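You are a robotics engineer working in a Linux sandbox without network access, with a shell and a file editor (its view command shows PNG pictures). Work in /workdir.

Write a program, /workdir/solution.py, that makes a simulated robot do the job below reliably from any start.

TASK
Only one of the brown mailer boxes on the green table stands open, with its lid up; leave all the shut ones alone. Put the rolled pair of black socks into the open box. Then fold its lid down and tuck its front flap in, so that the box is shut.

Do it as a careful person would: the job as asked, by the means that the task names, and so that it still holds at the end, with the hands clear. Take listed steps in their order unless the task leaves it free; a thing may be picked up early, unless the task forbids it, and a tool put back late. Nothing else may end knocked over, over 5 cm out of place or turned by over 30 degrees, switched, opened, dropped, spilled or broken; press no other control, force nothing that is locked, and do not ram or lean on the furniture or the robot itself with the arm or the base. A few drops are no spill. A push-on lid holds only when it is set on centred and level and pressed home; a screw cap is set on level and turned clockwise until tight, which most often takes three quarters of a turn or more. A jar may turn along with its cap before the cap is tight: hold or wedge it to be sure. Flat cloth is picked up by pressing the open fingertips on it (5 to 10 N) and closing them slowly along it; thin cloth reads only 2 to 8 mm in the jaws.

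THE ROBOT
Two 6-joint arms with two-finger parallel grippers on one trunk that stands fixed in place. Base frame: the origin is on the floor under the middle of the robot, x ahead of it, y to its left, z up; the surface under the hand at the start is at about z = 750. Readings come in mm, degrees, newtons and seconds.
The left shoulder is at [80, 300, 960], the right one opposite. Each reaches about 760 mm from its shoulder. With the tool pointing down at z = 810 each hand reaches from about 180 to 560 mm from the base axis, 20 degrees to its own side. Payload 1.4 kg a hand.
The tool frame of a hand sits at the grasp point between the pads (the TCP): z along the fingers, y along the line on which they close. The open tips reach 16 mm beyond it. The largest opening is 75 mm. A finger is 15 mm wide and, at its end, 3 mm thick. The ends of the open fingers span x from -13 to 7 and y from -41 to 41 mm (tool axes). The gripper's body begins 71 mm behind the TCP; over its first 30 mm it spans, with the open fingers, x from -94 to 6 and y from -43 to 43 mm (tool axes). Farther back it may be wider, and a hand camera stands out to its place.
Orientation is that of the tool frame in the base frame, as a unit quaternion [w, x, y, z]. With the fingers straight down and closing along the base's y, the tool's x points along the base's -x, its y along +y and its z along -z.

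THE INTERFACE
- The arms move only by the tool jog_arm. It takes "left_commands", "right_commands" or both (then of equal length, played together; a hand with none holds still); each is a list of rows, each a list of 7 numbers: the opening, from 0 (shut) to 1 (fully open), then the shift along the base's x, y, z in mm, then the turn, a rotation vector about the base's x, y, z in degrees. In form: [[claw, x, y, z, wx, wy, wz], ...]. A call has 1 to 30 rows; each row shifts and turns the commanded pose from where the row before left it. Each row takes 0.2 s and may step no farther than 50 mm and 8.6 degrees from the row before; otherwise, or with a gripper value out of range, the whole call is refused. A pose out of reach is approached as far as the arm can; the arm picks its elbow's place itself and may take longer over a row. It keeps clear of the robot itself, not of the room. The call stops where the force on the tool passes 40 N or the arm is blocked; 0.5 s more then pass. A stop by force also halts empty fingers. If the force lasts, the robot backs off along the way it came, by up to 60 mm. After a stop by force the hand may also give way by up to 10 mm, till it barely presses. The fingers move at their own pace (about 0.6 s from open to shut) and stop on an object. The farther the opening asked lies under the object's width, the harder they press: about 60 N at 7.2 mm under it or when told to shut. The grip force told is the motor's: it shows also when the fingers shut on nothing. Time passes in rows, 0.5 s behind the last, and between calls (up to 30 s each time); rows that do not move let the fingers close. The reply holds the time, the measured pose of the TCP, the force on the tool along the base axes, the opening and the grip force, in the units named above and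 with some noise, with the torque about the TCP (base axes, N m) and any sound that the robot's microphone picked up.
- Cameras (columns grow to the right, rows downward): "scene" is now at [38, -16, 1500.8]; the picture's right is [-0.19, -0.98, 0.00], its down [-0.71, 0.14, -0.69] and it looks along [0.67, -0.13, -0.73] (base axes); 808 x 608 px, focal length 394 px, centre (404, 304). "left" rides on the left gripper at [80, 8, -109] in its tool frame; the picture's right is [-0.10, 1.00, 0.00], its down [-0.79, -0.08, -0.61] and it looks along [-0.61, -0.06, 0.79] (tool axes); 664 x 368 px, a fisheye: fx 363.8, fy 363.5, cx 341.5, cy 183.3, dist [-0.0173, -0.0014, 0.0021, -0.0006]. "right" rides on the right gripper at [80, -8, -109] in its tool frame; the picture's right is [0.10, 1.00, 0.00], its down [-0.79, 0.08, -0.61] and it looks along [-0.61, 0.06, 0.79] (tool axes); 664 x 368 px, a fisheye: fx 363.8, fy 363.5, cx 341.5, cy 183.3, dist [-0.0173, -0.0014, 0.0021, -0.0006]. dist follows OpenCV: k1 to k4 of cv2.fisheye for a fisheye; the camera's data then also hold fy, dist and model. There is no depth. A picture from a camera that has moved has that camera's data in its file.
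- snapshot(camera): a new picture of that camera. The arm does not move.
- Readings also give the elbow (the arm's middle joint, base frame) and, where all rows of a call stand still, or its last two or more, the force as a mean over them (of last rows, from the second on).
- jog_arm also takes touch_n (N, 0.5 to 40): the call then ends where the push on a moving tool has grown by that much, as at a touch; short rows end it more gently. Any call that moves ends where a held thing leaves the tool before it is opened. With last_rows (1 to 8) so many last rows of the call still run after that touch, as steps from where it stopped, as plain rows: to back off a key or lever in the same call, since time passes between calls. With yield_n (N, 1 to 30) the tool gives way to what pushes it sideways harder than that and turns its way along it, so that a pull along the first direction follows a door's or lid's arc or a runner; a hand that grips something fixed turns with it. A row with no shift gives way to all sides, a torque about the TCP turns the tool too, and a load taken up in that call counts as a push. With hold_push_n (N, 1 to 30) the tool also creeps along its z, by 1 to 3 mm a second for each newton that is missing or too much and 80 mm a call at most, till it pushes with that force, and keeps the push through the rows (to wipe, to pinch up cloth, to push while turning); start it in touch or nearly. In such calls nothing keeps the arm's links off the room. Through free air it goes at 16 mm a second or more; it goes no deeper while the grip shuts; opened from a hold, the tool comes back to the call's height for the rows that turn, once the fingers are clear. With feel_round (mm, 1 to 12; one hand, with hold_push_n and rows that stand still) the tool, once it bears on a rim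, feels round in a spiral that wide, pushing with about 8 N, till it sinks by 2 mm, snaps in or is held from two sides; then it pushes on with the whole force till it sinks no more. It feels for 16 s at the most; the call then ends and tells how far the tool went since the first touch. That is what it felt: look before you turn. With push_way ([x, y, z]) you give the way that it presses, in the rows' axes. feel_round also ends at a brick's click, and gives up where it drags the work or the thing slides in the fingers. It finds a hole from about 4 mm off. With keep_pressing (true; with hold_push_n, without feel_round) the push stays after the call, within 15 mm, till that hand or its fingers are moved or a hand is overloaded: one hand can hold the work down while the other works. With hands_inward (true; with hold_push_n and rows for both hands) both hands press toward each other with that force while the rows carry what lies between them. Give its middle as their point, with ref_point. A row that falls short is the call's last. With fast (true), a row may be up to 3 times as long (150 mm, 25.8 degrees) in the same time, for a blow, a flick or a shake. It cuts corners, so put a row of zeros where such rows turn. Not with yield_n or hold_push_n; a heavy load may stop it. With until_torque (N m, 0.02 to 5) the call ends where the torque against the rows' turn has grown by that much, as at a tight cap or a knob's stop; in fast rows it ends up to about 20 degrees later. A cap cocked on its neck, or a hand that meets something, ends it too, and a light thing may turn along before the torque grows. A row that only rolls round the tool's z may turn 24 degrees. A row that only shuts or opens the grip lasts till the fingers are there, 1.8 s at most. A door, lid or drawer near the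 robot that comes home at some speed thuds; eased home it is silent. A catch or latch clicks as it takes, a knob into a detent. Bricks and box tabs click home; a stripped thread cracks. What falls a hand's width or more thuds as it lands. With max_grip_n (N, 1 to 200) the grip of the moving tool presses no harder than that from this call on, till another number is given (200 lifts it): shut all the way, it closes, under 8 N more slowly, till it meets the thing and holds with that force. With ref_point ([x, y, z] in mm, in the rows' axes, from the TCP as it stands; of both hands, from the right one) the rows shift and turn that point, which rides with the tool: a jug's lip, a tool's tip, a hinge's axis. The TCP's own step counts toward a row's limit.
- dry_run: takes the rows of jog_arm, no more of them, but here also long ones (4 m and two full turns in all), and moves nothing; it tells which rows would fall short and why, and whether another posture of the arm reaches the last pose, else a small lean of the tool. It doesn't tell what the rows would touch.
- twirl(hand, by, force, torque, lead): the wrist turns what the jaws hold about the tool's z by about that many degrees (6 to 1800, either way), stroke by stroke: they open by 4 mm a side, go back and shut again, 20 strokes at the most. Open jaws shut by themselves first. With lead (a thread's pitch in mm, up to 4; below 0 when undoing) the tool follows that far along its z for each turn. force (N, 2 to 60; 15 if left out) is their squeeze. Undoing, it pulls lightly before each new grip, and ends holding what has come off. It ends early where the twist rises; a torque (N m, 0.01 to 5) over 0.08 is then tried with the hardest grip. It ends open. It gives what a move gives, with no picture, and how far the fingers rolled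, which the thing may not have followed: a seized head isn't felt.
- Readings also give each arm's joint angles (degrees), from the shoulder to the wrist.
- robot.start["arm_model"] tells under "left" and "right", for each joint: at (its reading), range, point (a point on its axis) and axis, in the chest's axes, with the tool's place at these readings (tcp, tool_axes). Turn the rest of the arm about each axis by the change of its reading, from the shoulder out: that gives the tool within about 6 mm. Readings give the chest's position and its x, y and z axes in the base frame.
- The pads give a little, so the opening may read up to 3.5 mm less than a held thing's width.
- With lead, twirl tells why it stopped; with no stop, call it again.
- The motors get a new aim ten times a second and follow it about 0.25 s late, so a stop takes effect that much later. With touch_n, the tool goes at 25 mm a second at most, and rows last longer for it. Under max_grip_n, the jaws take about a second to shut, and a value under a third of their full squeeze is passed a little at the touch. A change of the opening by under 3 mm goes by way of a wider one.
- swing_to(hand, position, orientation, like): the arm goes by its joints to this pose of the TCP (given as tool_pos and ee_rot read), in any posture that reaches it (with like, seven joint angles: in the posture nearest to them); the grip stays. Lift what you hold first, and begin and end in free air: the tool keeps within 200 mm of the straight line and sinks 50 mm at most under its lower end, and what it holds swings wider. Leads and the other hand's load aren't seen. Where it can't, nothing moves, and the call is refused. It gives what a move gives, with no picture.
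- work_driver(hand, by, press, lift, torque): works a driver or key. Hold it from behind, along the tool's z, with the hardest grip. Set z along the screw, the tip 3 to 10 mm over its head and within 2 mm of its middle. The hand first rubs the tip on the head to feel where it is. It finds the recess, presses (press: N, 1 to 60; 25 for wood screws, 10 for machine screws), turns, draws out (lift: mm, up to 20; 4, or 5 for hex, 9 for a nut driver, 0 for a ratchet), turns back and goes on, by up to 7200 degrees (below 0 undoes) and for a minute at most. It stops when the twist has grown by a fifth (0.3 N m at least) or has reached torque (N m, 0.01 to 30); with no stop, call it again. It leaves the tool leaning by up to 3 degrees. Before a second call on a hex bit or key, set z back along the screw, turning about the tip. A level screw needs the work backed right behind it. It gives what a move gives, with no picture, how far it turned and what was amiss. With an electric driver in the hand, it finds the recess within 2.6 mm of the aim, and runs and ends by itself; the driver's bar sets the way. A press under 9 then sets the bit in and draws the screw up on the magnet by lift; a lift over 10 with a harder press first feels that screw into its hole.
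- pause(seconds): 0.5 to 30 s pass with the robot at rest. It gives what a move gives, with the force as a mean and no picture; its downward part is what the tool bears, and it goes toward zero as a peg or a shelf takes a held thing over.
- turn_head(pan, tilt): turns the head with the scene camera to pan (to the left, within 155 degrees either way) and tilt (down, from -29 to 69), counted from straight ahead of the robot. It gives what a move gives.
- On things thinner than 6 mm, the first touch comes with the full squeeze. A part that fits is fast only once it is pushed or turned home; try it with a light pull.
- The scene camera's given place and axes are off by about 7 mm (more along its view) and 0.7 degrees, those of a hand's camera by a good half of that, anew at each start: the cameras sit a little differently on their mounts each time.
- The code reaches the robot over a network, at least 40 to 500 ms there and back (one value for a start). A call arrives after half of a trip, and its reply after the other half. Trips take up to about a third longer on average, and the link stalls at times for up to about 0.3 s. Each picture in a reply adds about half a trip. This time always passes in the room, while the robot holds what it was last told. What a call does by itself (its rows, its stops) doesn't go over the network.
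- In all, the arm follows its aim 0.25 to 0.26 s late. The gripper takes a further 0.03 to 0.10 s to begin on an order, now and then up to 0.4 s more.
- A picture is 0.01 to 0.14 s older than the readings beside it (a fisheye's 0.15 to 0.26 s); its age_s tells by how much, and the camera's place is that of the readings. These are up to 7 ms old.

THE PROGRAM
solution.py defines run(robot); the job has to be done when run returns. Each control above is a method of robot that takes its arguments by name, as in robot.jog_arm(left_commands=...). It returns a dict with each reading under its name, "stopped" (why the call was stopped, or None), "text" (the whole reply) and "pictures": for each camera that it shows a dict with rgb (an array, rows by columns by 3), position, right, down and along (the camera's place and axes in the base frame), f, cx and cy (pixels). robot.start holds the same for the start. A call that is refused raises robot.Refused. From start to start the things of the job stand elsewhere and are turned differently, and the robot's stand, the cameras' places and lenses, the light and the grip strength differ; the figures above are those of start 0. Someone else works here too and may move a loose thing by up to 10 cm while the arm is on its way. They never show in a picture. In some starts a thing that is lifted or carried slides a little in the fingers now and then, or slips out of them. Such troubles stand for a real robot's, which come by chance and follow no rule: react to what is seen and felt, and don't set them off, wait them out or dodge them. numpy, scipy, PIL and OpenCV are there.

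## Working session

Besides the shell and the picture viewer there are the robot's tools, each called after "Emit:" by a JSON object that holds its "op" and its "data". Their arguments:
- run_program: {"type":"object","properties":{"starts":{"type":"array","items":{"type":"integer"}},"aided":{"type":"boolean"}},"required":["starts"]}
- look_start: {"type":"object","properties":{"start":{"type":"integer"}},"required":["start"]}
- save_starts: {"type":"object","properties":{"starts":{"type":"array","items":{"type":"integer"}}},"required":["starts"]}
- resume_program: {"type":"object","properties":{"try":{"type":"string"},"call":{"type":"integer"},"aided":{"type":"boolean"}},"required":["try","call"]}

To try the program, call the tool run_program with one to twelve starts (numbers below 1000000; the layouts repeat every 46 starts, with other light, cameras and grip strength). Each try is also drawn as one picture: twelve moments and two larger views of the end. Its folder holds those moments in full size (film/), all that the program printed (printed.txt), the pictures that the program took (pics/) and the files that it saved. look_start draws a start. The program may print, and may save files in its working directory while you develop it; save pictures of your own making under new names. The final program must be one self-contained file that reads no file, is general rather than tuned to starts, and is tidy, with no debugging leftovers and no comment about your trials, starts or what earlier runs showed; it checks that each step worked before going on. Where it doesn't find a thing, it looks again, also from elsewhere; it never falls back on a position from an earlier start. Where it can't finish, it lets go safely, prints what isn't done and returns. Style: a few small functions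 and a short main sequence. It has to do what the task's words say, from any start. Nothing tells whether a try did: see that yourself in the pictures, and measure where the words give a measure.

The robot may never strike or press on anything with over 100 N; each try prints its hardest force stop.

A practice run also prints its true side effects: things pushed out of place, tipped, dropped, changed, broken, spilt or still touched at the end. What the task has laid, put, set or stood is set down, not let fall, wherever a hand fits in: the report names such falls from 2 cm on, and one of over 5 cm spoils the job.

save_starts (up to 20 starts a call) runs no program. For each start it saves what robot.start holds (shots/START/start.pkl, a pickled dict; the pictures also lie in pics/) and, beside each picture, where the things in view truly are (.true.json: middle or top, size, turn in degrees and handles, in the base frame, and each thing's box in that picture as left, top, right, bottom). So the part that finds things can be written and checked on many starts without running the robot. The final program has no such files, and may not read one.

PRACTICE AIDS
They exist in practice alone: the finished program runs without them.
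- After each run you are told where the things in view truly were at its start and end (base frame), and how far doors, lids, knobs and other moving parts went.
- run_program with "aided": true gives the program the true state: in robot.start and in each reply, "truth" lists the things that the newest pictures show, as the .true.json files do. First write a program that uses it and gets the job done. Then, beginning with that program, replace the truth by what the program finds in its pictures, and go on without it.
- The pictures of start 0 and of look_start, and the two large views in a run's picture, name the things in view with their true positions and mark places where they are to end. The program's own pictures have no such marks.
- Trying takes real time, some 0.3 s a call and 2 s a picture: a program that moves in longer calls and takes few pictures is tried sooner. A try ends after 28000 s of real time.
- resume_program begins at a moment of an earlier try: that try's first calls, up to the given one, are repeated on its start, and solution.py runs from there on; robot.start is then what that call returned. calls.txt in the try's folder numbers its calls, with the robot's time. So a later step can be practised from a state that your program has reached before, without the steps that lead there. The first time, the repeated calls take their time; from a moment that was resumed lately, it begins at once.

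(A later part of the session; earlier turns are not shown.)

Emit:
{"op": "run_program", "data": {"starts": [6038,6057,6059,6060,6062,6063], "aided": false}}

```text
start 6038: the program ran to its end; ended at 300 s after 99 calls; force stops 0; side effects: none; picture: runs/046_start6038/film.png
truly, at the start (base frame, mm): rolled socks middle [266.0, 616.0, 780.0], turned 162.0 degrees; mailer box top [383.0, 263.0, 753.0], turned -90.0 degrees; mailer box lid middle [507.0, 263.0, 979.0], turned to 79.3 degrees (shut 0.0, open 112.0); front flap middle [469.0, 263.0, 1166.0], turned to 92.1 degrees (shut 0.0, open 90.0); bagged light blue top middle [579.0, -222.0, 798.0], turned -88.0 degrees; bagged grey top middle [579.0, -191.0, 783.0], turned -91.0 degrees; bagged rainbow top middle [635.0, -262.0, 815.0], turned -93.0 degrees; bagged black top middle [607.0, -184.0, 764.0], turned -92.0 degrees; dust flap middle [473.0, 430.0, 970.0], turned to 0.0 degrees (shut 0.0, open 60.0); dust flap middle [475.0, 96.0, 970.0], turned to 0.3 degrees (shut 0.0, open 60.0); mailer box middle [384.0, 263.0, 792.0], turned -90.0 degrees; bagged navy top middle [617.0, 677.0, 782.0], turned -88.0 degrees; dress on a hanger middle [466.0, -728.0, 803.0], turned 89.0 degrees
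truly, at the end (base frame, mm): rolled socks middle [394.0, 265.0, 780.0]; mailer box lid middle [415.0, 261.0, 832.0], turned to -0.0 degrees (shut 0.0, open 112.0); front flap middle [267.0, 259.0, 793.0], turned to 0.1 degrees (shut 0.0, open 90.0); dust flap middle [415.0, 429.0, 798.0], turned to 1.0 degrees (shut 0.0, open 60.0); mailer box middle [415.0, 261.0, 792.0], turned -89.0 degrees; dust flap middle [420.0, 94.0, 798.0], turned to 1.0 degrees (shut 0.0, open 60.0); dress on a hanger middle [466.0, -728.0, 803.0], turned 89.0 degrees; bagged light blue top middle [579.0, -222.0, 798.0], turned -88.0 degrees
truly, parts that move: mailer box lid turns from 0 (shut) to 112 (open) degrees: 79.3 at the start, -0 to 79.3 on the way, -0 at the end; front flap turns from 0 (shut) to 90 (open) degrees: 92.1 at the start, -0 to 92.1 on the way, 0.1 at the end; dust flap turns from 0 (shut) to 60 (open) degrees: 0 at the start, 0 to 0.2 on the way, 0.2 at the end; dust flap turns from 0 (shut) to 60 (open) degrees: 0.3 at the start, 0.3 to 0.5 on the way, 0.5 at the end; dust flap turns from 0 (shut) to 60 (open) degrees: 0 at the start, 0 to 0.5 on the way, 0.5 at the end; dust flap turns from 0 (shut) to 60 (open) degrees: 0.3 at the start, 0.3 to 0.3 on the way, 0.3 at the end; dust flap turns from 0 (shut) to 60 (open) degrees: 0.6 at the start, 0.6 to 0.6 on the way, 0.6 at the end; dust flap turns from 0 (shut) to 60 (open) degrees: 0.7 at the start, 0.7 to 0.7 on the way, 0.7 at the end
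The socks are in the box and the box is shut.

start 6057: the program ran to its end; ended at 195 s after 80 calls; force stops 0; side effects: none; picture: runs/046_start6057/film.png
truly, at the start (base frame, mm): rolled socks middle [675.0, 306.0, 780.0], turned -105.0 degrees; mailer box top [482.0, -20.0, 753.0], turned -136.0 degrees; mailer box lid middle [569.0, -109.0, 979.0], turned to 79.9 degrees (shut 0.0, open 112.0); front flap middle [543.0, -83.0, 1166.0], turned to 90.0 degrees (shut 0.0, open 90.0); dust flap middle [426.0, -202.0, 971.0], turned to 0.0 degrees (shut 0.0, open 60.0); bagged grey top middle [274.0, -473.0, 783.0], turned -136.0 degrees; bagged black top middle [299.0, -488.0, 764.0], turned -137.0 degrees; bagged light blue top middle [252.0, -495.0, 798.0], turned -133.0 degrees; bagged rainbow top middle [264.0, -563.0, 815.0], turned -138.0 degrees; mailer box middle [483.0, -21.0, 792.0], turned -136.0 degrees; bagged orange sweatshirt middle [464.0, -647.0, 775.0], turned -138.0 degrees; dust flap middle [667.0, 30.0, 971.0], turned to 0.0 degrees (shut 0.0, open 60.0); bagged yellow top middle [440.0, -688.0, 797.0], turned -147.0 degrees; ribbon middle [732.0, -555.0, 751.0], its own corners [[799.0, -581.0, 751.0], [762.0, -617.0, 751.0], [746.0, -625.0, 751.0], [788.0, -595.0, 751.0]], 100% lying open
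truly, at the end (base frame, mm): rolled socks middle [429.0, 21.0, 779.0]; mailer box lid middle [483.0, -21.0, 832.0], turned to -0.0 degrees (shut 0.0, open 112.0); front flap middle [380.0, 86.0, 793.0], turned to 0.1 degrees (shut 0.0, open 90.0); bagged light blue top middle [252.0, -495.0, 798.0], turned -133.0 degrees; bagged grey top middle [274.0, -473.0, 783.0], turned -136.0 degrees; bagged rainbow top middle [264.0, -563.0, 815.0], turned -138.0 degrees; bagged black top middle [299.0, -488.0, 764.0], turned -137.0 degrees; dust flap middle [364.0, -139.0, 798.0], turned to 0.9 degrees (shut 0.0, open 60.0); bagged yellow top middle [440.0, -688.0, 797.0], turned -147.0 degrees; bagged orange sweatshirt middle [464.0, -647.0, 775.0], turned -138.0 degrees
truly, parts that move: mailer box lid turns from 0 (shut) to 112 (open) degrees: 79.9 at the start, -0 to 79.9 on the way, -0 at the end; front flap turns from 0 (shut) to 90 (open) degrees: 90 at the start, -0 to 90.1 on the way, 0.1 at the end; dust flap turns from 0 (shut) to 60 (open) degrees: 0 at the start, 0 to 0 on the way, 0 at the end; dust flap turns from 0 (shut) to 60 (open) degrees: 0 at the start, 0 to 0.1 on the way, 0.1 at the end; dust flap turns from 0 (shut) to 60 (open) degrees: 0 at the start, 0 to 0.9 on the way, 0.9 at the end; front flap turns from 0 (shut) to 90 (open) degrees: 90 at the start, 90 to 90 on the way, 90 at the end; front flap turns from 0 (shut) to 90 (open) degrees: 0 at the start, 0 to 0 on the way, 0 at the end; front flap turns from 0 (shut) to 90 (open) degrees: 0 at the start, 0 to 0 on the way, 0 at the end
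The socks are in the box and the box is shut.

start 6059: the program ran to its end; ended at 172 s after 73 calls; force stops 0; side effects: none; picture: runs/046_start6059/film.png
truly, at the start (base frame, mm): rolled socks middle [645.0, 222.0, 780.0], turned -112.0 degrees; mailer box top [523.0, -85.0, 753.0], turned -135.0 degrees; mailer box lid middle [612.0, -173.0, 979.0], turned to 79.9 degrees (shut 0.0, open 112.0); front flap middle [585.0, -147.0, 1166.0], turned to 90.0 degrees (shut 0.0, open 90.0); dust flap middle [470.0, -268.0, 971.0], turned to 0.0 degrees (shut 0.0, open 60.0); bagged grey top middle [345.0, -544.0, 783.0], turned -136.0 degrees; bagged light blue top middle [323.0, -566.0, 798.0], turned -133.0 degrees; bagged black top middle [370.0, -559.0, 764.0], turned -137.0 degrees; mailer box middle [524.0, -86.0, 792.0], turned -135.0 degrees; bagged rainbow top middle [335.0, -634.0, 815.0], turned -138.0 degrees
truly, at the end (base frame, mm): rolled socks middle [472.0, -64.0, 780.0]; mailer box lid middle [524.0, -86.0, 832.0], turned to -0.0 degrees (shut 0.0, open 112.0); front flap middle [420.0, 20.0, 793.0], turned to 0.1 degrees (shut 0.0, open 90.0); bagged light blue top middle [323.0, -566.0, 798.0], turned -133.0 degrees; bagged grey top middle [345.0, -544.0, 783.0], turned -136.0 degrees; bagged rainbow top middle [335.0, -634.0, 815.0], turned -138.0 degrees; bagged black top middle [370.0, -559.0, 764.0], turned -137.0 degrees; dust flap middle [407.0, -206.0, 798.0], turned to 0.8 degrees (shut 0.0, open 60.0)
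truly, parts that move: mailer box lid turns from 0 (shut) to 112 (open) degrees: 79.9 at the start, -0 to 79.9 on the way, -0 at the end; front flap turns from 0 (shut) to 90 (open) degrees: 90 at the start, -0 to 90 on the way, 0.1 at the end; dust flap turns from 0 (shut) to 60 (open) degrees: 0 at the start, 0 to 0.8 on the way, 0.8 at the end; dust flap turns from 0 (shut) to 60 (open) degrees: 0 at the start, 0 to 0.2 on the way, 0.2 at the end; dust flap turns from 0 (shut) to 60 (open) degrees: 0 at the start, 0 to 0.2 on the way, 0.2 at the end; dust flap turns from 0 (shut) to 60 (open) degrees: 0.2 at the start, 0.2 to 0.3 on the way, 0.3 at the end; dust flap turns from 0 (shut) to 60 (open) degrees: 0.2 at the start, 0.2 to 0.3 on the way, 0.3 at the end; dust flap turns from 0 (shut) to 60 (open) degrees: 0.4 at the start, 0.4 to 0.4 on the way, 0.4 at the end
The socks are in the box and the box is shut.

start 6060: the program ran to its end; ended at 176 s after 74 calls; force stops 0; side effects: none; picture: runs/046_start6060/film.png
truly, at the start (base frame, mm): rolled socks middle [730.0, 247.0, 780.0], turned -67.0 degrees; mailer box top [544.0, -35.0, 753.0], turned -135.0 degrees; mailer box lid middle [633.0, -124.0, 979.0], turned to 79.9 degrees (shut 0.0, open 112.0); front flap middle [606.0, -97.0, 1166.0], turned to 90.0 degrees (shut 0.0, open 90.0); dust flap middle [491.0, -219.0, 971.0], turned to 0.0 degrees (shut 0.0, open 60.0); bagged grey top middle [345.0, -473.0, 783.0], turned -136.0 degrees; bagged light blue top middle [323.0, -495.0, 798.0], turned -133.0 degrees; bagged black top middle [370.0, -488.0, 764.0], turned -137.0 degrees; bagged rainbow top middle [335.0, -563.0, 815.0], turned -138.0 degrees; mailer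 box middle [545.0, -36.0, 792.0], turned -135.0 degrees; bagged orange sweatshirt middle [534.0, -647.0, 775.0], turned -138.0 degrees; bagged yellow top middle [510.0, -688.0, 797.0], turned -147.0 degrees; dust flap middle [728.0, 18.0, 971.0], turned to 0.0 degrees (shut 0.0, open 60.0)
truly, at the end (base frame, mm): rolled socks middle [581.0, -76.0, 780.0]; mailer box lid middle [546.0, -34.0, 832.0], turned to -0.0 degrees (shut 0.0, open 112.0); front flap middle [441.0, 72.0, 793.0], turned to 0.3 degrees (shut 0.0, open 90.0); bagged light blue top middle [323.0, -495.0, 798.0], turned -133.0 degrees; bagged grey top middle [345.0, -473.0, 783.0], turned -136.0 degrees; bagged rainbow top middle [335.0, -563.0, 815.0], turned -138.0 degrees; bagged black top middle [370.0, -488.0, 764.0], turned -137.0 degrees; dust flap middle [427.0, -153.0, 798.0], turned to 1.0 degrees (shut 0.0, open 60.0); bagged yellow top middle [510.0, -688.0, 797.0], turned -147.0 degrees; bagged orange sweatshirt middle [534.0, -647.0, 775.0], turned -138.0 degrees
truly, parts that move: mailer box lid turns from 0 (shut) to 112 (open) degrees: 79.9 at the start, -0 to 79.9 on the way, -0 at the end; front flap turns from 0 (shut) to 90 (open) degrees: 90 at the start, 0.2 to 90 on the way, 0.3 at the end; dust flap turns from 0 (shut) to 60 (open) degrees: 0 at the start, 0 to 0.3 on the way, 0.3 at the end; dust flap turns from 0 (shut) to 60 (open) degrees: 0 at the start, 0 to 0.3 on the way, 0.3 at the end; dust flap turns from 0 (shut) to 60 (open) degrees: 0 at the start, 0 to 1 on the way, 1 at the end; front flap turns from 0 (shut) to 90 (open) degrees: 90 at the start, 90 to 90 on the way, 90 at the end; front flap turns from 0 (shut) to 90 (open) degrees: 0 at the start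, 0 to 0 on the way, 0 at the end; front flap turns from 0 (shut) to 90 (open) degrees: 90 at the start, 90 to 90 on the way, 90 at the end
The socks are in the box and the box is shut.

start 6062: the program ran to its end; ended at 156 s after 69 calls; force stops 0; side effects: none; picture: runs/046_start6062/film.png
truly, at the start (base frame, mm): rolled socks middle [598.0, 173.0, 780.0], turned 93.0 degrees; mailer box top [554.0, -186.0, 753.0], turned -135.0 degrees; mailer box lid middle [642.0, -274.0, 979.0], turned to 79.9 degrees (shut 0.0, open 112.0); front flap middle [616.0, -248.0, 1166.0], turned to 90.0 degrees (shut 0.0, open 90.0); dust flap middle [501.0, -369.0, 971.0], turned to 0.0 degrees (shut 0.0, open 60.0); bagged grey top middle [274.0, -544.0, 783.0], turned -136.0 degrees; bagged light blue top middle [252.0, -566.0, 798.0], turned -133.0 degrees; bagged black top middle [299.0, -559.0, 764.0], turned -137.0 degrees; mailer box middle [554.0, -187.0, 792.0], turned -135.0 degrees; bagged rainbow top middle [264.0, -634.0, 815.0], turned -138.0 degrees
truly, at the end (base frame, mm): rolled socks middle [582.0, -154.0, 778.0]; mailer box lid middle [555.0, -187.0, 832.0], turned to -0.0 degrees (shut 0.0, open 112.0); front flap middle [450.0, -82.0, 793.0], turned to 0.0 degrees (shut 0.0, open 90.0); bagged light blue top middle [252.0, -566.0, 798.0], turned -133.0 degrees; bagged grey top middle [274.0, -544.0, 783.0], turned -136.0 degrees; bagged black top middle [299.0, -559.0, 764.0], turned -137.0 degrees; bagged rainbow top middle [264.0, -634.0, 815.0], turned -138.0 degrees; dust flap middle [437.0, -307.0, 798.0], turned to 0.8 degrees (shut 0.0, open 60.0); bagged orange sweatshirt middle [464.0, -718.0, 775.0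], turned -138.0 degrees; bagged yellow top middle [440.0, -759.0, 797.0], turned -147.0 degrees; mailer box middle [554.0, -187.0, 792.0], turned -135.0 degrees
truly, parts that move: mailer box lid turns from 0 (shut) to 112 (open) degrees: 79.9 at the start, -0 to 79.9 on the way, -0 at the end; front flap turns from 0 (shut) to 90 (open) degrees: 90 at the start, 0 to 90 on the way, 0 at the end; dust flap turns from 0 (shut) to 60 (open) degrees: 0 at the start, 0 to 0.8 on the way, 0.8 at the end; dust flap turns from 0 (shut) to 60 (open) degrees: 0 at the start, 0 to 0.2 on the way, 0.2 at the end; dust flap turns from 0 (shut) to 60 (open) degrees: 0 at the start, 0 to 0 on the way, 0 at the end; front flap turns from 0 (shut) to 90 (open) degrees: 90 at the start, 90 to 90 on the way, 90 at the end; front flap turns from 0 (shut) to 90 (open) degrees: 0 at the start, 0 to 0 on the way, 0 at the end; dust flap turns from 0 (shut) to 60 (open) degrees: 0 at the start, 0 to 0.1 on the way, 0.1 at the end
The socks are in the box and the box is shut.

start 6063: the program ran to its end; ended at 150 s after 70 calls; force stops 0; side effects: none; picture: runs/046_start6063/film.png
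truly, at the start (base frame, mm): rolled socks middle [720.0, 291.0, 780.0], turned 63.0 degrees; mailer box top [538.0, -29.0, 753.0], turned -135.0 degrees; mailer box lid middle [626.0, -117.0, 979.0], turned to 79.9 degrees (shut 0.0, open 112.0); front flap middle [600.0, -91.0, 1166.0], turned to 90.0 degrees (shut 0.0, open 90.0); dust flap middle [485.0, -212.0, 971.0], turned to 0.0 degrees (shut 0.0, open 60.0); bagged grey top middle [380.0, -509.0, 783.0], turned -136.0 degrees; bagged light blue top middle [359.0, -530.0, 798.0], turned -133.0 degrees; bagged black top middle [405.0, -524.0, 764.0], turned -137.0 degrees; bagged rainbow top middle [370.0, -599.0, 815.0], turned -138.0 degrees; mailer box middle [539.0, -30.0, 792.0], turned -135.0 degrees; bagged orange sweatshirt middle [570.0, -683.0, 775.0], turned -138.0 degrees; dust flap middle [722.0, 24.0, 971.0], turned to 0.0 degrees (shut 0.0, open 60.0)
truly, at the end (base frame, mm): rolled socks middle [548.0, -62.0, 777.0]; mailer box lid middle [540.0, -30.0, 832.0], turned to -0.0 degrees (shut 0.0, open 112.0); front flap middle [435.0, 75.0, 793.0], turned to 0.1 degrees (shut 0.0, open 90.0); bagged light blue top middle [359.0, -530.0, 798.0], turned -133.0 degrees; bagged grey top middle [380.0, -509.0, 783.0], turned -136.0 degrees; bagged rainbow top middle [370.0, -599.0, 815.0], turned -138.0 degrees; bagged black top middle [405.0, -524.0, 764.0], turned -137.0 degrees; dust flap middle [423.0, -150.0, 798.0], turned to 0.9 degrees (shut 0.0, open 60.0)
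truly, parts that move: mailer box lid turns from 0 (shut) to 112 (open) degrees: 79.9 at the start, -0 to 79.9 on the way, -0 at the end; front flap turns from 0 (shut) to 90 (open) degrees: 90 at the start, -0 to 90 on the way, 0.1 at the end; dust flap turns from 0 (shut) to 60 (open) degrees: 0 at the start, 0 to 0 on the way, 0 at the end; dust flap turns from 0 (shut) to 60 (open) degrees: 0 at the start, 0 to 0 on the way, 0 at the end; dust flap turns from 0 (shut) to 60 (open) degrees: 0 at the start, 0 to 0.9 on the way, 0.9 at the end; dust flap turns from 0 (shut) to 60 (open) degrees: 0 at the start, 0 to 0.2 on the way, 0.2 at the end; dust flap turns from 0 (shut) to 60 (open) degrees: 0.2 at the start, 0.2 to 0.2 on the way, 0.2 at the end; dust flap turns from 0 (shut) to 60 (open) degrees: 0.3 at the start, 0.3 to 0.3 on the way, 0.3 at the end
The socks are in the box and the box is shut.
```

View /workdir/runs/046_start6038/film.png

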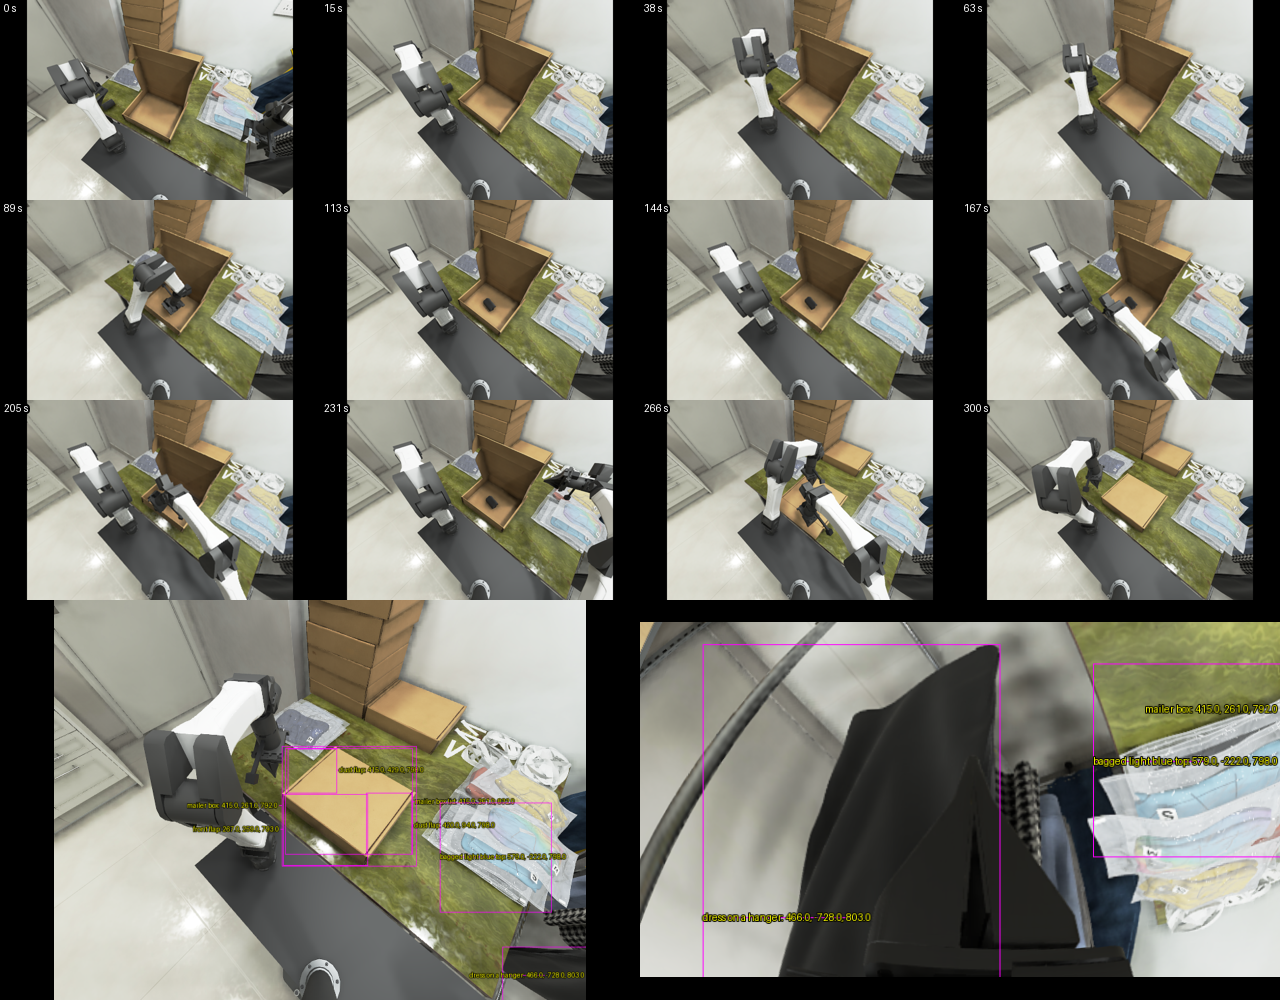

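Emit:
{"op": "run_program", "data": {"starts": [6064,6065,6068,6069,6070,6071,6032,6026], "aided": false}}

```text
start 6064: the program ran to its end; ended at 175 s after 72 calls; force stops 0; side effects: none; picture: runs/047_start6064/film.png
truly, at the start (base frame, mm): rolled socks middle [643.0, 236.0, 780.0], turned 141.0 degrees; mailer box top [474.0, -36.0, 753.0], turned -135.0 degrees; mailer box lid middle [563.0, -124.0, 979.0], turned to 79.9 degrees (shut 0.0, open 112.0); front flap middle [536.0, -98.0, 1166.0], turned to 90.0 degrees (shut 0.0, open 90.0); dust flap middle [421.0, -220.0, 971.0], turned to 0.0 degrees (shut 0.0, open 60.0); bagged grey top middle [310.0, -509.0, 783.0], turned -136.0 degrees; bagged light blue top middle [288.0, -530.0, 798.0], turned -133.0 degrees; bagged black top middle [334.0, -524.0, 764.0], turned -137.0 degrees; bagged rainbow top middle [300.0, -599.0, 815.0], turned -138.0 degrees; mailer box middle [475.0, -37.0, 792.0], turned -135.0 degrees; dust flap middle [658.0, 17.0, 971.0], turned to 0.0 degrees (shut 0.0, open 60.0); bagged orange sweatshirt middle [499.0, -683.0, 775.0], turned -138.0 degrees
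truly, at the end (base frame, mm): rolled socks middle [488.0, -54.0, 778.0]; mailer box lid middle [476.0, -37.0, 832.0], turned to -0.0 degrees (shut 0.0, open 112.0); front flap middle [371.0, 68.0, 793.0], turned to 0.1 degrees (shut 0.0, open 90.0); bagged light blue top middle [288.0, -530.0, 798.0], turned -133.0 degrees; bagged grey top middle [310.0, -509.0, 783.0], turned -136.0 degrees; bagged rainbow top middle [300.0, -599.0, 815.0], turned -138.0 degrees; bagged black top middle [334.0, -524.0, 764.0], turned -137.0 degrees; dust flap middle [358.0, -157.0, 798.0], turned to 1.0 degrees (shut 0.0, open 60.0); bagged yellow top middle [475.0, -724.0, 797.0], turned -147.0 degrees; bagged orange sweatshirt middle [499.0, -683.0, 775.0], turned -138.0 degrees
truly, parts that move: mailer box lid turns from 0 (shut) to 112 (open) degrees: 79.9 at the start, -0 to 79.9 on the way, -0 at the end; front flap turns from 0 (shut) to 90 (open) degrees: 90 at the start, -0 to 90 on the way, 0.1 at the end; dust flap turns from 0 (shut) to 60 (open) degrees: 0 at the start, 0 to 0.3 on the way, 0.3 at the end; dust flap turns from 0 (shut) to 60 (open) degrees: 0 at the start, 0 to 0.1 on the way, 0.1 at the end; dust flap turns from 0 (shut) to 60 (open) degrees: 0 at the start, 0 to 1 on the way, 1 at the end; dust flap turns from 0 (shut) to 60 (open) degrees: 0.2 at the start, 0.2 to 0.3 on the way, 0.3 at the end; dust flap turns from 0 (shut) to 60 (open) degrees: 0.3 at the start, 0.3 to 0.4 on the way, 0.4 at the end; dust flap turns from 0 (shut) to 60 (open) degrees: 0.3 at the start, 0.3 to 0.4 on the way, 0.4 at the end
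The socks are in the box and the box is shut.

start 6065: the program ran to its end; ended at 168 s after 71 calls; force stops 0; side effects: none; picture: runs/047_start6065/film.png
truly, at the start (base frame, mm): rolled socks middle [740.0, 359.0, 780.0], turned 53.0 degrees; mailer box top [500.0, 35.0, 753.0], turned -131.0 degrees; mailer box lid middle [595.0, -47.0, 979.0], turned to 79.9 degrees (shut 0.0, open 112.0); front flap middle [566.0, -22.0, 1166.0], turned to 90.0 degrees (shut 0.0, open 90.0); dust flap middle [461.0, -152.0, 971.0], turned to 0.0 degrees (shut 0.0, open 60.0); bagged grey top middle [345.0, -473.0, 783.0], turned -136.0 degrees; bagged light blue top middle [323.0, -495.0, 798.0], turned -133.0 degrees; bagged black top middle [370.0, -488.0, 764.0], turned -137.0 degrees; bagged rainbow top middle [335.0, -563.0, 815.0], turned -138.0 degrees; mailer box middle [501.0, 34.0, 792.0], turned -131.0 degrees; dust flap middle [679.0, 101.0, 971.0], turned to 0.0 degrees (shut 0.0, open 60.0); bagged orange sweatshirt middle [534.0, -647.0, 775.0], turned -138.0 degrees; bagged yellow top middle [510.0, -688.0, 797.0], turned -147.0 degrees
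truly, at the end (base frame, mm): rolled socks middle [539.0, -2.0, 777.0]; mailer box lid middle [502.0, 34.0, 832.0], turned to -0.0 degrees (shut 0.0, open 112.0); front flap middle [389.0, 131.0, 793.0], turned to 0.1 degrees (shut 0.0, open 90.0); bagged light blue top middle [323.0, -495.0, 798.0], turned -133.0 degrees; bagged grey top middle [345.0, -473.0, 783.0], turned -136.0 degrees; bagged rainbow top middle [335.0, -563.0, 815.0], turned -138.0 degrees; bagged black top middle [370.0, -488.0, 764.0], turned -137.0 degrees; dust flap middle [394.0, -95.0, 798.0], turned to 1.0 degrees (shut 0.0, open 60.0); bagged yellow top middle [510.0, -688.0, 797.0], turned -147.0 degrees; bagged orange sweatshirt middle [534.0, -647.0, 775.0], turned -138.0 degrees
truly, parts that move: mailer box lid turns from 0 (shut) to 112 (open) degrees: 79.9 at the start, -0 to 79.9 on the way, -0 at the end; front flap turns from 0 (shut) to 90 (open) degrees: 90 at the start, -0 to 90 on the way, 0.1 at the end; dust flap turns from 0 (shut) to 60 (open) degrees: 0 at the start, 0 to 0.3 on the way, 0.3 at the end; dust flap turns from 0 (shut) to 60 (open) degrees: 0 at the start, 0 to 0 on the way, 0 at the end; dust flap turns from 0 (shut) to 60 (open) degrees: 0 at the start, 0 to 1 on the way, 1 at the end; dust flap turns from 0 (shut) to 60 (open) degrees: 0.1 at the start, 0.1 to 0.3 on the way, 0.3 at the end; dust flap turns from 0 (shut) to 60 (open) degrees: 0.3 at the start, 0.3 to 0.3 on the way, 0.3 at the end; dust flap turns from 0 (shut) to 60 (open) degrees: 0.3 at the start, 0.3 to 0.4 on the way, 0.4 at the end
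The socks are in the box and the box is shut.

start 6068: the program ran to its end; ended at 196 s after 69 calls; force stops 0; side effects: none; picture: runs/047_start6068/film.png
truly, at the start (base frame, mm): rolled socks middle [773.0, 192.0, 780.0], turned 101.0 degrees; mailer box top [553.0, -115.0, 753.0], turned -135.0 degrees; mailer box lid middle [641.0, -203.0, 979.0], turned to 79.9 degrees (shut 0.0, open 112.0); front flap middle [615.0, -176.0, 1166.0], turned to 90.0 degrees (shut 0.0, open 90.0); dust flap middle [500.0, -298.0, 971.0], turned to 0.0 degrees (shut 0.0, open 60.0); bagged grey top middle [310.0, -509.0, 783.0], turned -136.0 degrees; bagged light blue top middle [288.0, -530.0, 798.0], turned -133.0 degrees; bagged black top middle [334.0, -524.0, 764.0], turned -137.0 degrees; bagged rainbow top middle [300.0, -599.0, 815.0], turned -138.0 degrees; mailer box middle [554.0, -115.0, 792.0], turned -135.0 degrees; bagged orange sweatshirt middle [499.0, -683.0, 775.0], turned -138.0 degrees
truly, at the end (base frame, mm): rolled socks middle [499.0, -113.0, 778.0]; mailer box lid middle [554.0, -115.0, 832.0], turned to -0.0 degrees (shut 0.0, open 112.0); front flap middle [449.0, -10.0, 793.0], turned to 0.1 degrees (shut 0.0, open 90.0); bagged light blue top middle [288.0, -530.0, 798.0], turned -133.0 degrees; bagged grey top middle [310.0, -509.0, 783.0], turned -136.0 degrees; bagged rainbow top middle [300.0, -599.0, 815.0], turned -138.0 degrees; bagged black top middle [334.0, -524.0, 764.0], turned -137.0 degrees; dust flap middle [437.0, -235.0, 798.0], turned to 1.0 degrees (shut 0.0, open 60.0); bagged yellow top middle [475.0, -724.0, 797.0], turned -147.0 degrees; bagged orange sweatshirt middle [499.0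, -683.0, 775.0], turned -138.0 degrees
truly, parts that move: mailer box lid turns from 0 (shut) to 112 (open) degrees: 79.9 at the start, -0 to 79.9 on the way, -0 at the end; front flap turns from 0 (shut) to 90 (open) degrees: 90 at the start, 0.1 to 90 on the way, 0.1 at the end; dust flap turns from 0 (shut) to 60 (open) degrees: 0 at the start, 0 to 1 on the way, 1 at the end; dust flap turns from 0 (shut) to 60 (open) degrees: 0 at the start, 0 to 0.3 on the way, 0.3 at the end; dust flap turns from 0 (shut) to 60 (open) degrees: 0 at the start, 0 to 0 on the way, 0 at the end; front flap turns from 0 (shut) to 90 (open) degrees: 90 at the start, 90 to 90 on the way, 90 at the end; front flap turns from 0 (shut) to 90 (open) degrees: 0 at the start, 0 to 0 on the way, 0 at the end; dust flap turns from 0 (shut) to 60 (open) degrees: 0 at the start, 0 to 0 on the way, 0 at the end
The socks are in the box and the box is shut.

start 6069: the program ran to its end; ended at 206 s after 79 calls; force stops 0; side effects: none; picture: runs/047_start6069/film.png
truly, at the start (base frame, mm): rolled socks middle [658.0, 158.0, 780.0], turned 41.0 degrees; mailer box top [514.0, -76.0, 753.0], turned -135.0 degrees; mailer box lid middle [602.0, -164.0, 979.0], turned to 79.9 degrees (shut 0.0, open 112.0); front flap middle [576.0, -138.0, 1166.0], turned to 90.0 degrees (shut 0.0, open 90.0); dust flap middle [461.0, -259.0, 971.0], turned to 0.0 degrees (shut 0.0, open 60.0); bagged grey top middle [345.0, -544.0, 783.0], turned -136.0 degrees; bagged light blue top middle [323.0, -566.0, 798.0], turned -133.0 degrees; bagged black top middle [370.0, -559.0, 764.0], turned -137.0 degrees; mailer box middle [515.0, -76.0, 792.0], turned -135.0 degrees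; bagged rainbow top middle [335.0, -634.0, 815.0], turned -138.0 degrees; dust flap middle [698.0, -23.0, 971.0], turned to 0.0 degrees (shut 0.0, open 60.0)
truly, at the end (base frame, mm): rolled socks middle [519.0, -86.0, 779.0]; mailer box lid middle [515.0, -77.0, 832.0], turned to -0.0 degrees (shut 0.0, open 112.0); front flap middle [410.0, 29.0, 793.0], turned to 0.1 degrees (shut 0.0, open 90.0); bagged light blue top middle [323.0, -566.0, 798.0], turned -133.0 degrees; bagged grey top middle [345.0, -544.0, 783.0], turned -136.0 degrees; bagged rainbow top middle [335.0, -634.0, 815.0], turned -138.0 degrees; bagged black top middle [370.0, -559.0, 764.0], turned -137.0 degrees; dust flap middle [398.0, -197.0, 798.0], turned to 1.0 degrees (shut 0.0, open 60.0)
truly, parts that move: mailer box lid turns from 0 (shut) to 112 (open) degrees: 79.9 at the start, -0 to 79.9 on the way, -0 at the end; front flap turns from 0 (shut) to 90 (open) degrees: 90 at the start, -0 to 90 on the way, 0.1 at the end; dust flap turns from 0 (shut) to 60 (open) degrees: 0 at the start, 0 to 0.1 on the way, 0.1 at the end; dust flap turns from 0 (shut) to 60 (open) degrees: 0 at the start, 0 to 0.3 on the way, 0.3 at the end; dust flap turns from 0 (shut) to 60 (open) degrees: 0 at the start, 0 to 1 on the way, 1 at the end; dust flap turns from 0 (shut) to 60 (open) degrees: 0.2 at the start, 0.2 to 0.3 on the way, 0.3 at the end; dust flap turns from 0 (shut) to 60 (open) degrees: 0.4 at the start, 0.4 to 0.4 on the way, 0.4 at the end; dust flap turns from 0 (shut) to 60 (open) degrees: 0.4 at the start, 0.4 to 0.4 on the way, 0.4 at the end
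The socks are in the box and the box is shut.

start 6070: the program ran to its end; ended at 176 s after 71 calls; force stops 0; side effects: none; picture: runs/047_start6070/film.png
truly, at the start (base frame, mm): rolled socks middle [680.0, 123.0, 780.0], turned 127.0 degrees; mailer box top [598.0, -160.0, 753.0], turned -135.0 degrees; mailer box lid middle [687.0, -248.0, 979.0], turned to 79.9 degrees (shut 0.0, open 112.0); front flap middle [660.0, -222.0, 1166.0], turned to 90.0 degrees (shut 0.0, open 90.0); bagged grey top middle [310.0, -509.0, 783.0], turned -136.0 degrees; bagged light blue top middle [288.0, -530.0, 798.0], turned -133.0 degrees; dust flap middle [545.0, -343.0, 971.0], turned to 0.0 degrees (shut 0.0, open 60.0); bagged black top middle [334.0, -524.0, 764.0], turned -137.0 degrees; bagged rainbow top middle [300.0, -599.0, 815.0], turned -138.0 degrees; mailer box middle [599.0, -161.0, 792.0], turned -135.0 degrees; bagged orange sweatshirt middle [499.0, -683.0, 775.0], turned -138.0 degrees
truly, at the end (base frame, mm): rolled socks middle [524.0, -134.0, 777.0]; mailer box lid middle [607.0, -164.0, 832.0], turned to -0.0 degrees (shut 0.0, open 112.0); front flap middle [502.0, -59.0, 793.0], turned to 0.1 degrees (shut 0.0, open 90.0); bagged light blue top middle [288.0, -530.0, 798.0], turned -133.0 degrees; bagged grey top middle [310.0, -509.0, 783.0], turned -136.0 degrees; bagged rainbow top middle [300.0, -599.0, 815.0], turned -138.0 degrees; bagged black top middle [334.0, -524.0, 764.0], turned -137.0 degrees; dust flap middle [490.0, -284.0, 798.0], turned to 0.7 degrees (shut 0.0, open 60.0); bagged yellow top middle [475.0, -724.0, 797.0], turned -147.0 degrees; bagged orange sweatshirt middle [499.0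, -683.0, 775.0], turned -138.0 degrees
truly, parts that move: mailer box lid turns from 0 (shut) to 112 (open) degrees: 79.9 at the start, -0 to 79.9 on the way, -0 at the end; front flap turns from 0 (shut) to 90 (open) degrees: 90 at the start, 0.1 to 90 on the way, 0.1 at the end; dust flap turns from 0 (shut) to 60 (open) degrees: 0 at the start, 0 to 0.7 on the way, 0.7 at the end; dust flap turns from 0 (shut) to 60 (open) degrees: 0 at the start, 0 to 0.1 on the way, 0.1 at the end; dust flap turns from 0 (shut) to 60 (open) degrees: 0 at the start, 0 to 0.1 on the way, 0.1 at the end; front flap turns from 0 (shut) to 90 (open) degrees: 90 at the start, 90 to 90 on the way, 90 at the end; front flap turns from 0 (shut) to 90 (open) degrees: 0 at the start, 0 to 0 on the way, 0 at the end; dust flap turns from 0 (shut) to 60 (open) degrees: 0 at the start, 0 to 0 on the way, 0 at the end
The socks are in the box and the box is shut.

start 6071: the program ran to its end; ended at 167 s after 66 calls; force stops 0; side effects: none; picture: runs/047_start6071/film.png
truly, at the start (base frame, mm): rolled socks middle [515.0, 233.0, 780.0], turned -54.0 degrees; mailer box top [568.0, -90.0, 753.0], turned -90.0 degrees; mailer box lid middle [693.0, -90.0, 979.0], turned to 79.9 degrees (shut 0.0, open 112.0); front flap middle [656.0, -90.0, 1166.0], turned to 90.0 degrees (shut 0.0, open 90.0); dust flap middle [660.0, -257.0, 971.0], turned to 0.0 degrees (shut 0.0, open 60.0); mailer box middle [569.0, -90.0, 792.0], turned -90.0 degrees; dust flap middle [660.0, 77.0, 971.0], turned to 0.0 degrees (shut 0.0, open 60.0); bagged navy top middle [817.0, 327.0, 782.0], turned -88.0 degrees
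truly, at the end (base frame, mm): rolled socks middle [501.0, -33.0, 777.0]; mailer box lid middle [583.0, -84.0, 832.0], turned to -0.0 degrees (shut 0.0, open 112.0); front flap middle [435.0, -84.0, 793.0], turned to 0.1 degrees (shut 0.0, open 90.0); dust flap middle [586.0, -251.0, 798.0], turned to 0.8 degrees (shut 0.0, open 60.0)
truly, parts that move: mailer box lid turns from 0 (shut) to 112 (open) degrees: 79.9 at the start, -0 to 79.9 on the way, -0 at the end; front flap turns from 0 (shut) to 90 (open) degrees: 90 at the start, -0 to 90 on the way, 0.1 at the end; dust flap turns from 0 (shut) to 60 (open) degrees: 0 at the start, 0 to 0.2 on the way, 0.2 at the end; dust flap turns from 0 (shut) to 60 (open) degrees: 0 at the start, 0 to 0.2 on the way, 0.2 at the end; dust flap turns from 0 (shut) to 60 (open) degrees: 0 at the start, 0 to 0.8 on the way, 0.8 at the end; dust flap turns from 0 (shut) to 60 (open) degrees: 0.2 at the start, 0.2 to 0.2 on the way, 0.2 at the end; dust flap turns from 0 (shut) to 60 (open) degrees: 0.3 at the start, 0.3 to 0.3 on the way, 0.3 at the end; dust flap turns from 0 (shut) to 60 (open) degrees: 0.3 at the start, 0.3 to 0.3 on the way, 0.3 at the end
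The socks are in the box and the box is shut.

start 6032: the program ran to its end; ended at 174 s after 71 calls; force stops 0; side effects: none; picture: runs/047_start6032/film.png
truly, at the start (base frame, mm): rolled socks middle [448.0, 265.0, 780.0], turned 45.0 degrees; mailer box top [557.0, -86.0, 753.0], turned -93.0 degrees; mailer box lid middle [682.0, -94.0, 979.0], turned to 79.9 degrees (shut 0.0, open 112.0); front flap middle [644.0, -91.0, 1166.0], turned to 90.0 degrees (shut 0.0, open 90.0); dust flap middle [639.0, -259.0, 971.0], turned to 0.0 degrees (shut 0.0, open 60.0); mailer box middle [558.0, -86.0, 792.0], turned -93.0 degrees; dust flap middle [659.0, 75.0, 971.0], turned to 0.0 degrees (shut 0.0, open 60.0); bagged navy top middle [817.0, 327.0, 782.0], turned -88.0 degrees
truly, at the end (base frame, mm): rolled socks middle [508.0, -77.0, 780.0]; mailer box lid middle [559.0, -85.0, 832.0], turned to -0.0 degrees (shut 0.0, open 112.0); front flap middle [411.0, -75.0, 793.0], turned to 0.1 degrees (shut 0.0, open 90.0); dust flap middle [551.0, -252.0, 798.0], turned to 0.8 degrees (shut 0.0, open 60.0)
truly, parts that move: mailer box lid turns from 0 (shut) to 112 (open) degrees: 79.9 at the start, -0 to 79.9 on the way, -0 at the end; front flap turns from 0 (shut) to 90 (open) degrees: 90 at the start, -0 to 90 on the way, 0.1 at the end; dust flap turns from 0 (shut) to 60 (open) degrees: 0 at the start, 0 to 0.1 on the way, 0.1 at the end; dust flap turns from 0 (shut) to 60 (open) degrees: 0 at the start, 0 to 0.2 on the way, 0.2 at the end; dust flap turns from 0 (shut) to 60 (open) degrees: 0 at the start, 0 to 0.8 on the way, 0.8 at the end; dust flap turns from 0 (shut) to 60 (open) degrees: 0.2 at the start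, 0.2 to 0.2 on the way, 0.2 at the end; dust flap turns from 0 (shut) to 60 (open) degrees: 0.3 at the start, 0.3 to 0.3 on the way, 0.3 at the end; dust flap turns from 0 (shut) to 60 (open) degrees: 0.3 at the start, 0.3 to 0.3 on the way, 0.3 at the end
The socks are in the box and the box is shut.

start 6026: the program ran to its end; ended at 172 s after 73 calls; force stops 0; side effects: none; picture: runs/047_start6026/film.png
truly, at the start (base frame, mm): rolled socks middle [680.0, 156.0, 780.0], turned 118.0 degrees; mailer box top [511.0, -82.0, 753.0], turned -130.0 degrees; mailer box lid middle [606.0, -162.0, 979.0], turned to 79.9 degrees (shut 0.0, open 112.0); front flap middle [578.0, -138.0, 1166.0], turned to 90.0 degrees (shut 0.0, open 90.0); dust flap middle [474.0, -269.0, 971.0], turned to 0.0 degrees (shut 0.0, open 60.0); bagged grey top middle [310.0, -509.0, 783.0], turned -136.0 degrees; bagged light blue top middle [288.0, -530.0, 798.0], turned -133.0 degrees; bagged black top middle [334.0, -524.0, 764.0], turned -137.0 degrees; bagged rainbow top middle [300.0, -599.0, 815.0], turned -138.0 degrees; mailer box middle [511.0, -83.0, 792.0], turned -130.0 degrees; dust flap middle [689.0, -13.0, 971.0], turned to 0.0 degrees (shut 0.0, open 60.0); bagged orange sweatshirt middle [499.0, -683.0, 775.0], turned -138.0 degrees
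truly, at the end (base frame, mm): rolled socks middle [548.0, -114.0, 777.0]; mailer box lid middle [512.0, -83.0, 832.0], turned to -0.0 degrees (shut 0.0, open 112.0); front flap middle [398.0, 13.0, 793.0], turned to 0.4 degrees (shut 0.0, open 90.0); bagged light blue top middle [288.0, -530.0, 798.0], turned -133.0 degrees; bagged grey top middle [310.0, -509.0, 783.0], turned -136.0 degrees; bagged rainbow top middle [300.0, -599.0, 815.0], turned -138.0 degrees; bagged black top middle [334.0, -524.0, 764.0], turned -137.0 degrees; dust flap middle [405.0, -212.0, 798.0], turned to 0.8 degrees (shut 0.0, open 60.0); bagged yellow top middle [475.0, -724.0, 797.0], turned -147.0 degrees; bagged orange sweatshirt middle [499.0, -683.0, 775.0], turned -138.0 degrees
truly, parts that move: mailer box lid turns from 0 (shut) to 112 (open) degrees: 79.9 at the start, -0 to 79.9 on the way, -0 at the end; front flap turns from 0 (shut) to 90 (open) degrees: 90 at the start, 0.3 to 90 on the way, 0.4 at the end; dust flap turns from 0 (shut) to 60 (open) degrees: 0 at the start, 0 to 0.3 on the way, 0.3 at the end; dust flap turns from 0 (shut) to 60 (open) degrees: 0 at the start, 0 to 0.2 on the way, 0.2 at the end; dust flap turns from 0 (shut) to 60 (open) degrees: 0 at the start, 0 to 0.8 on the way, 0.8 at the end; front flap turns from 0 (shut) to 90 (open) degrees: 90 at the start, 90 to 90 on the way, 90 at the end; front flap turns from 0 (shut) to 90 (open) degrees: 0 at the start, 0 to 0 on the way, 0 at the end; front flap turns from 0 (shut) to 90 (open) degrees: 90 at the start, 90 to 90 on the way, 90 at the end
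The socks are in the box and the box is shut.
```

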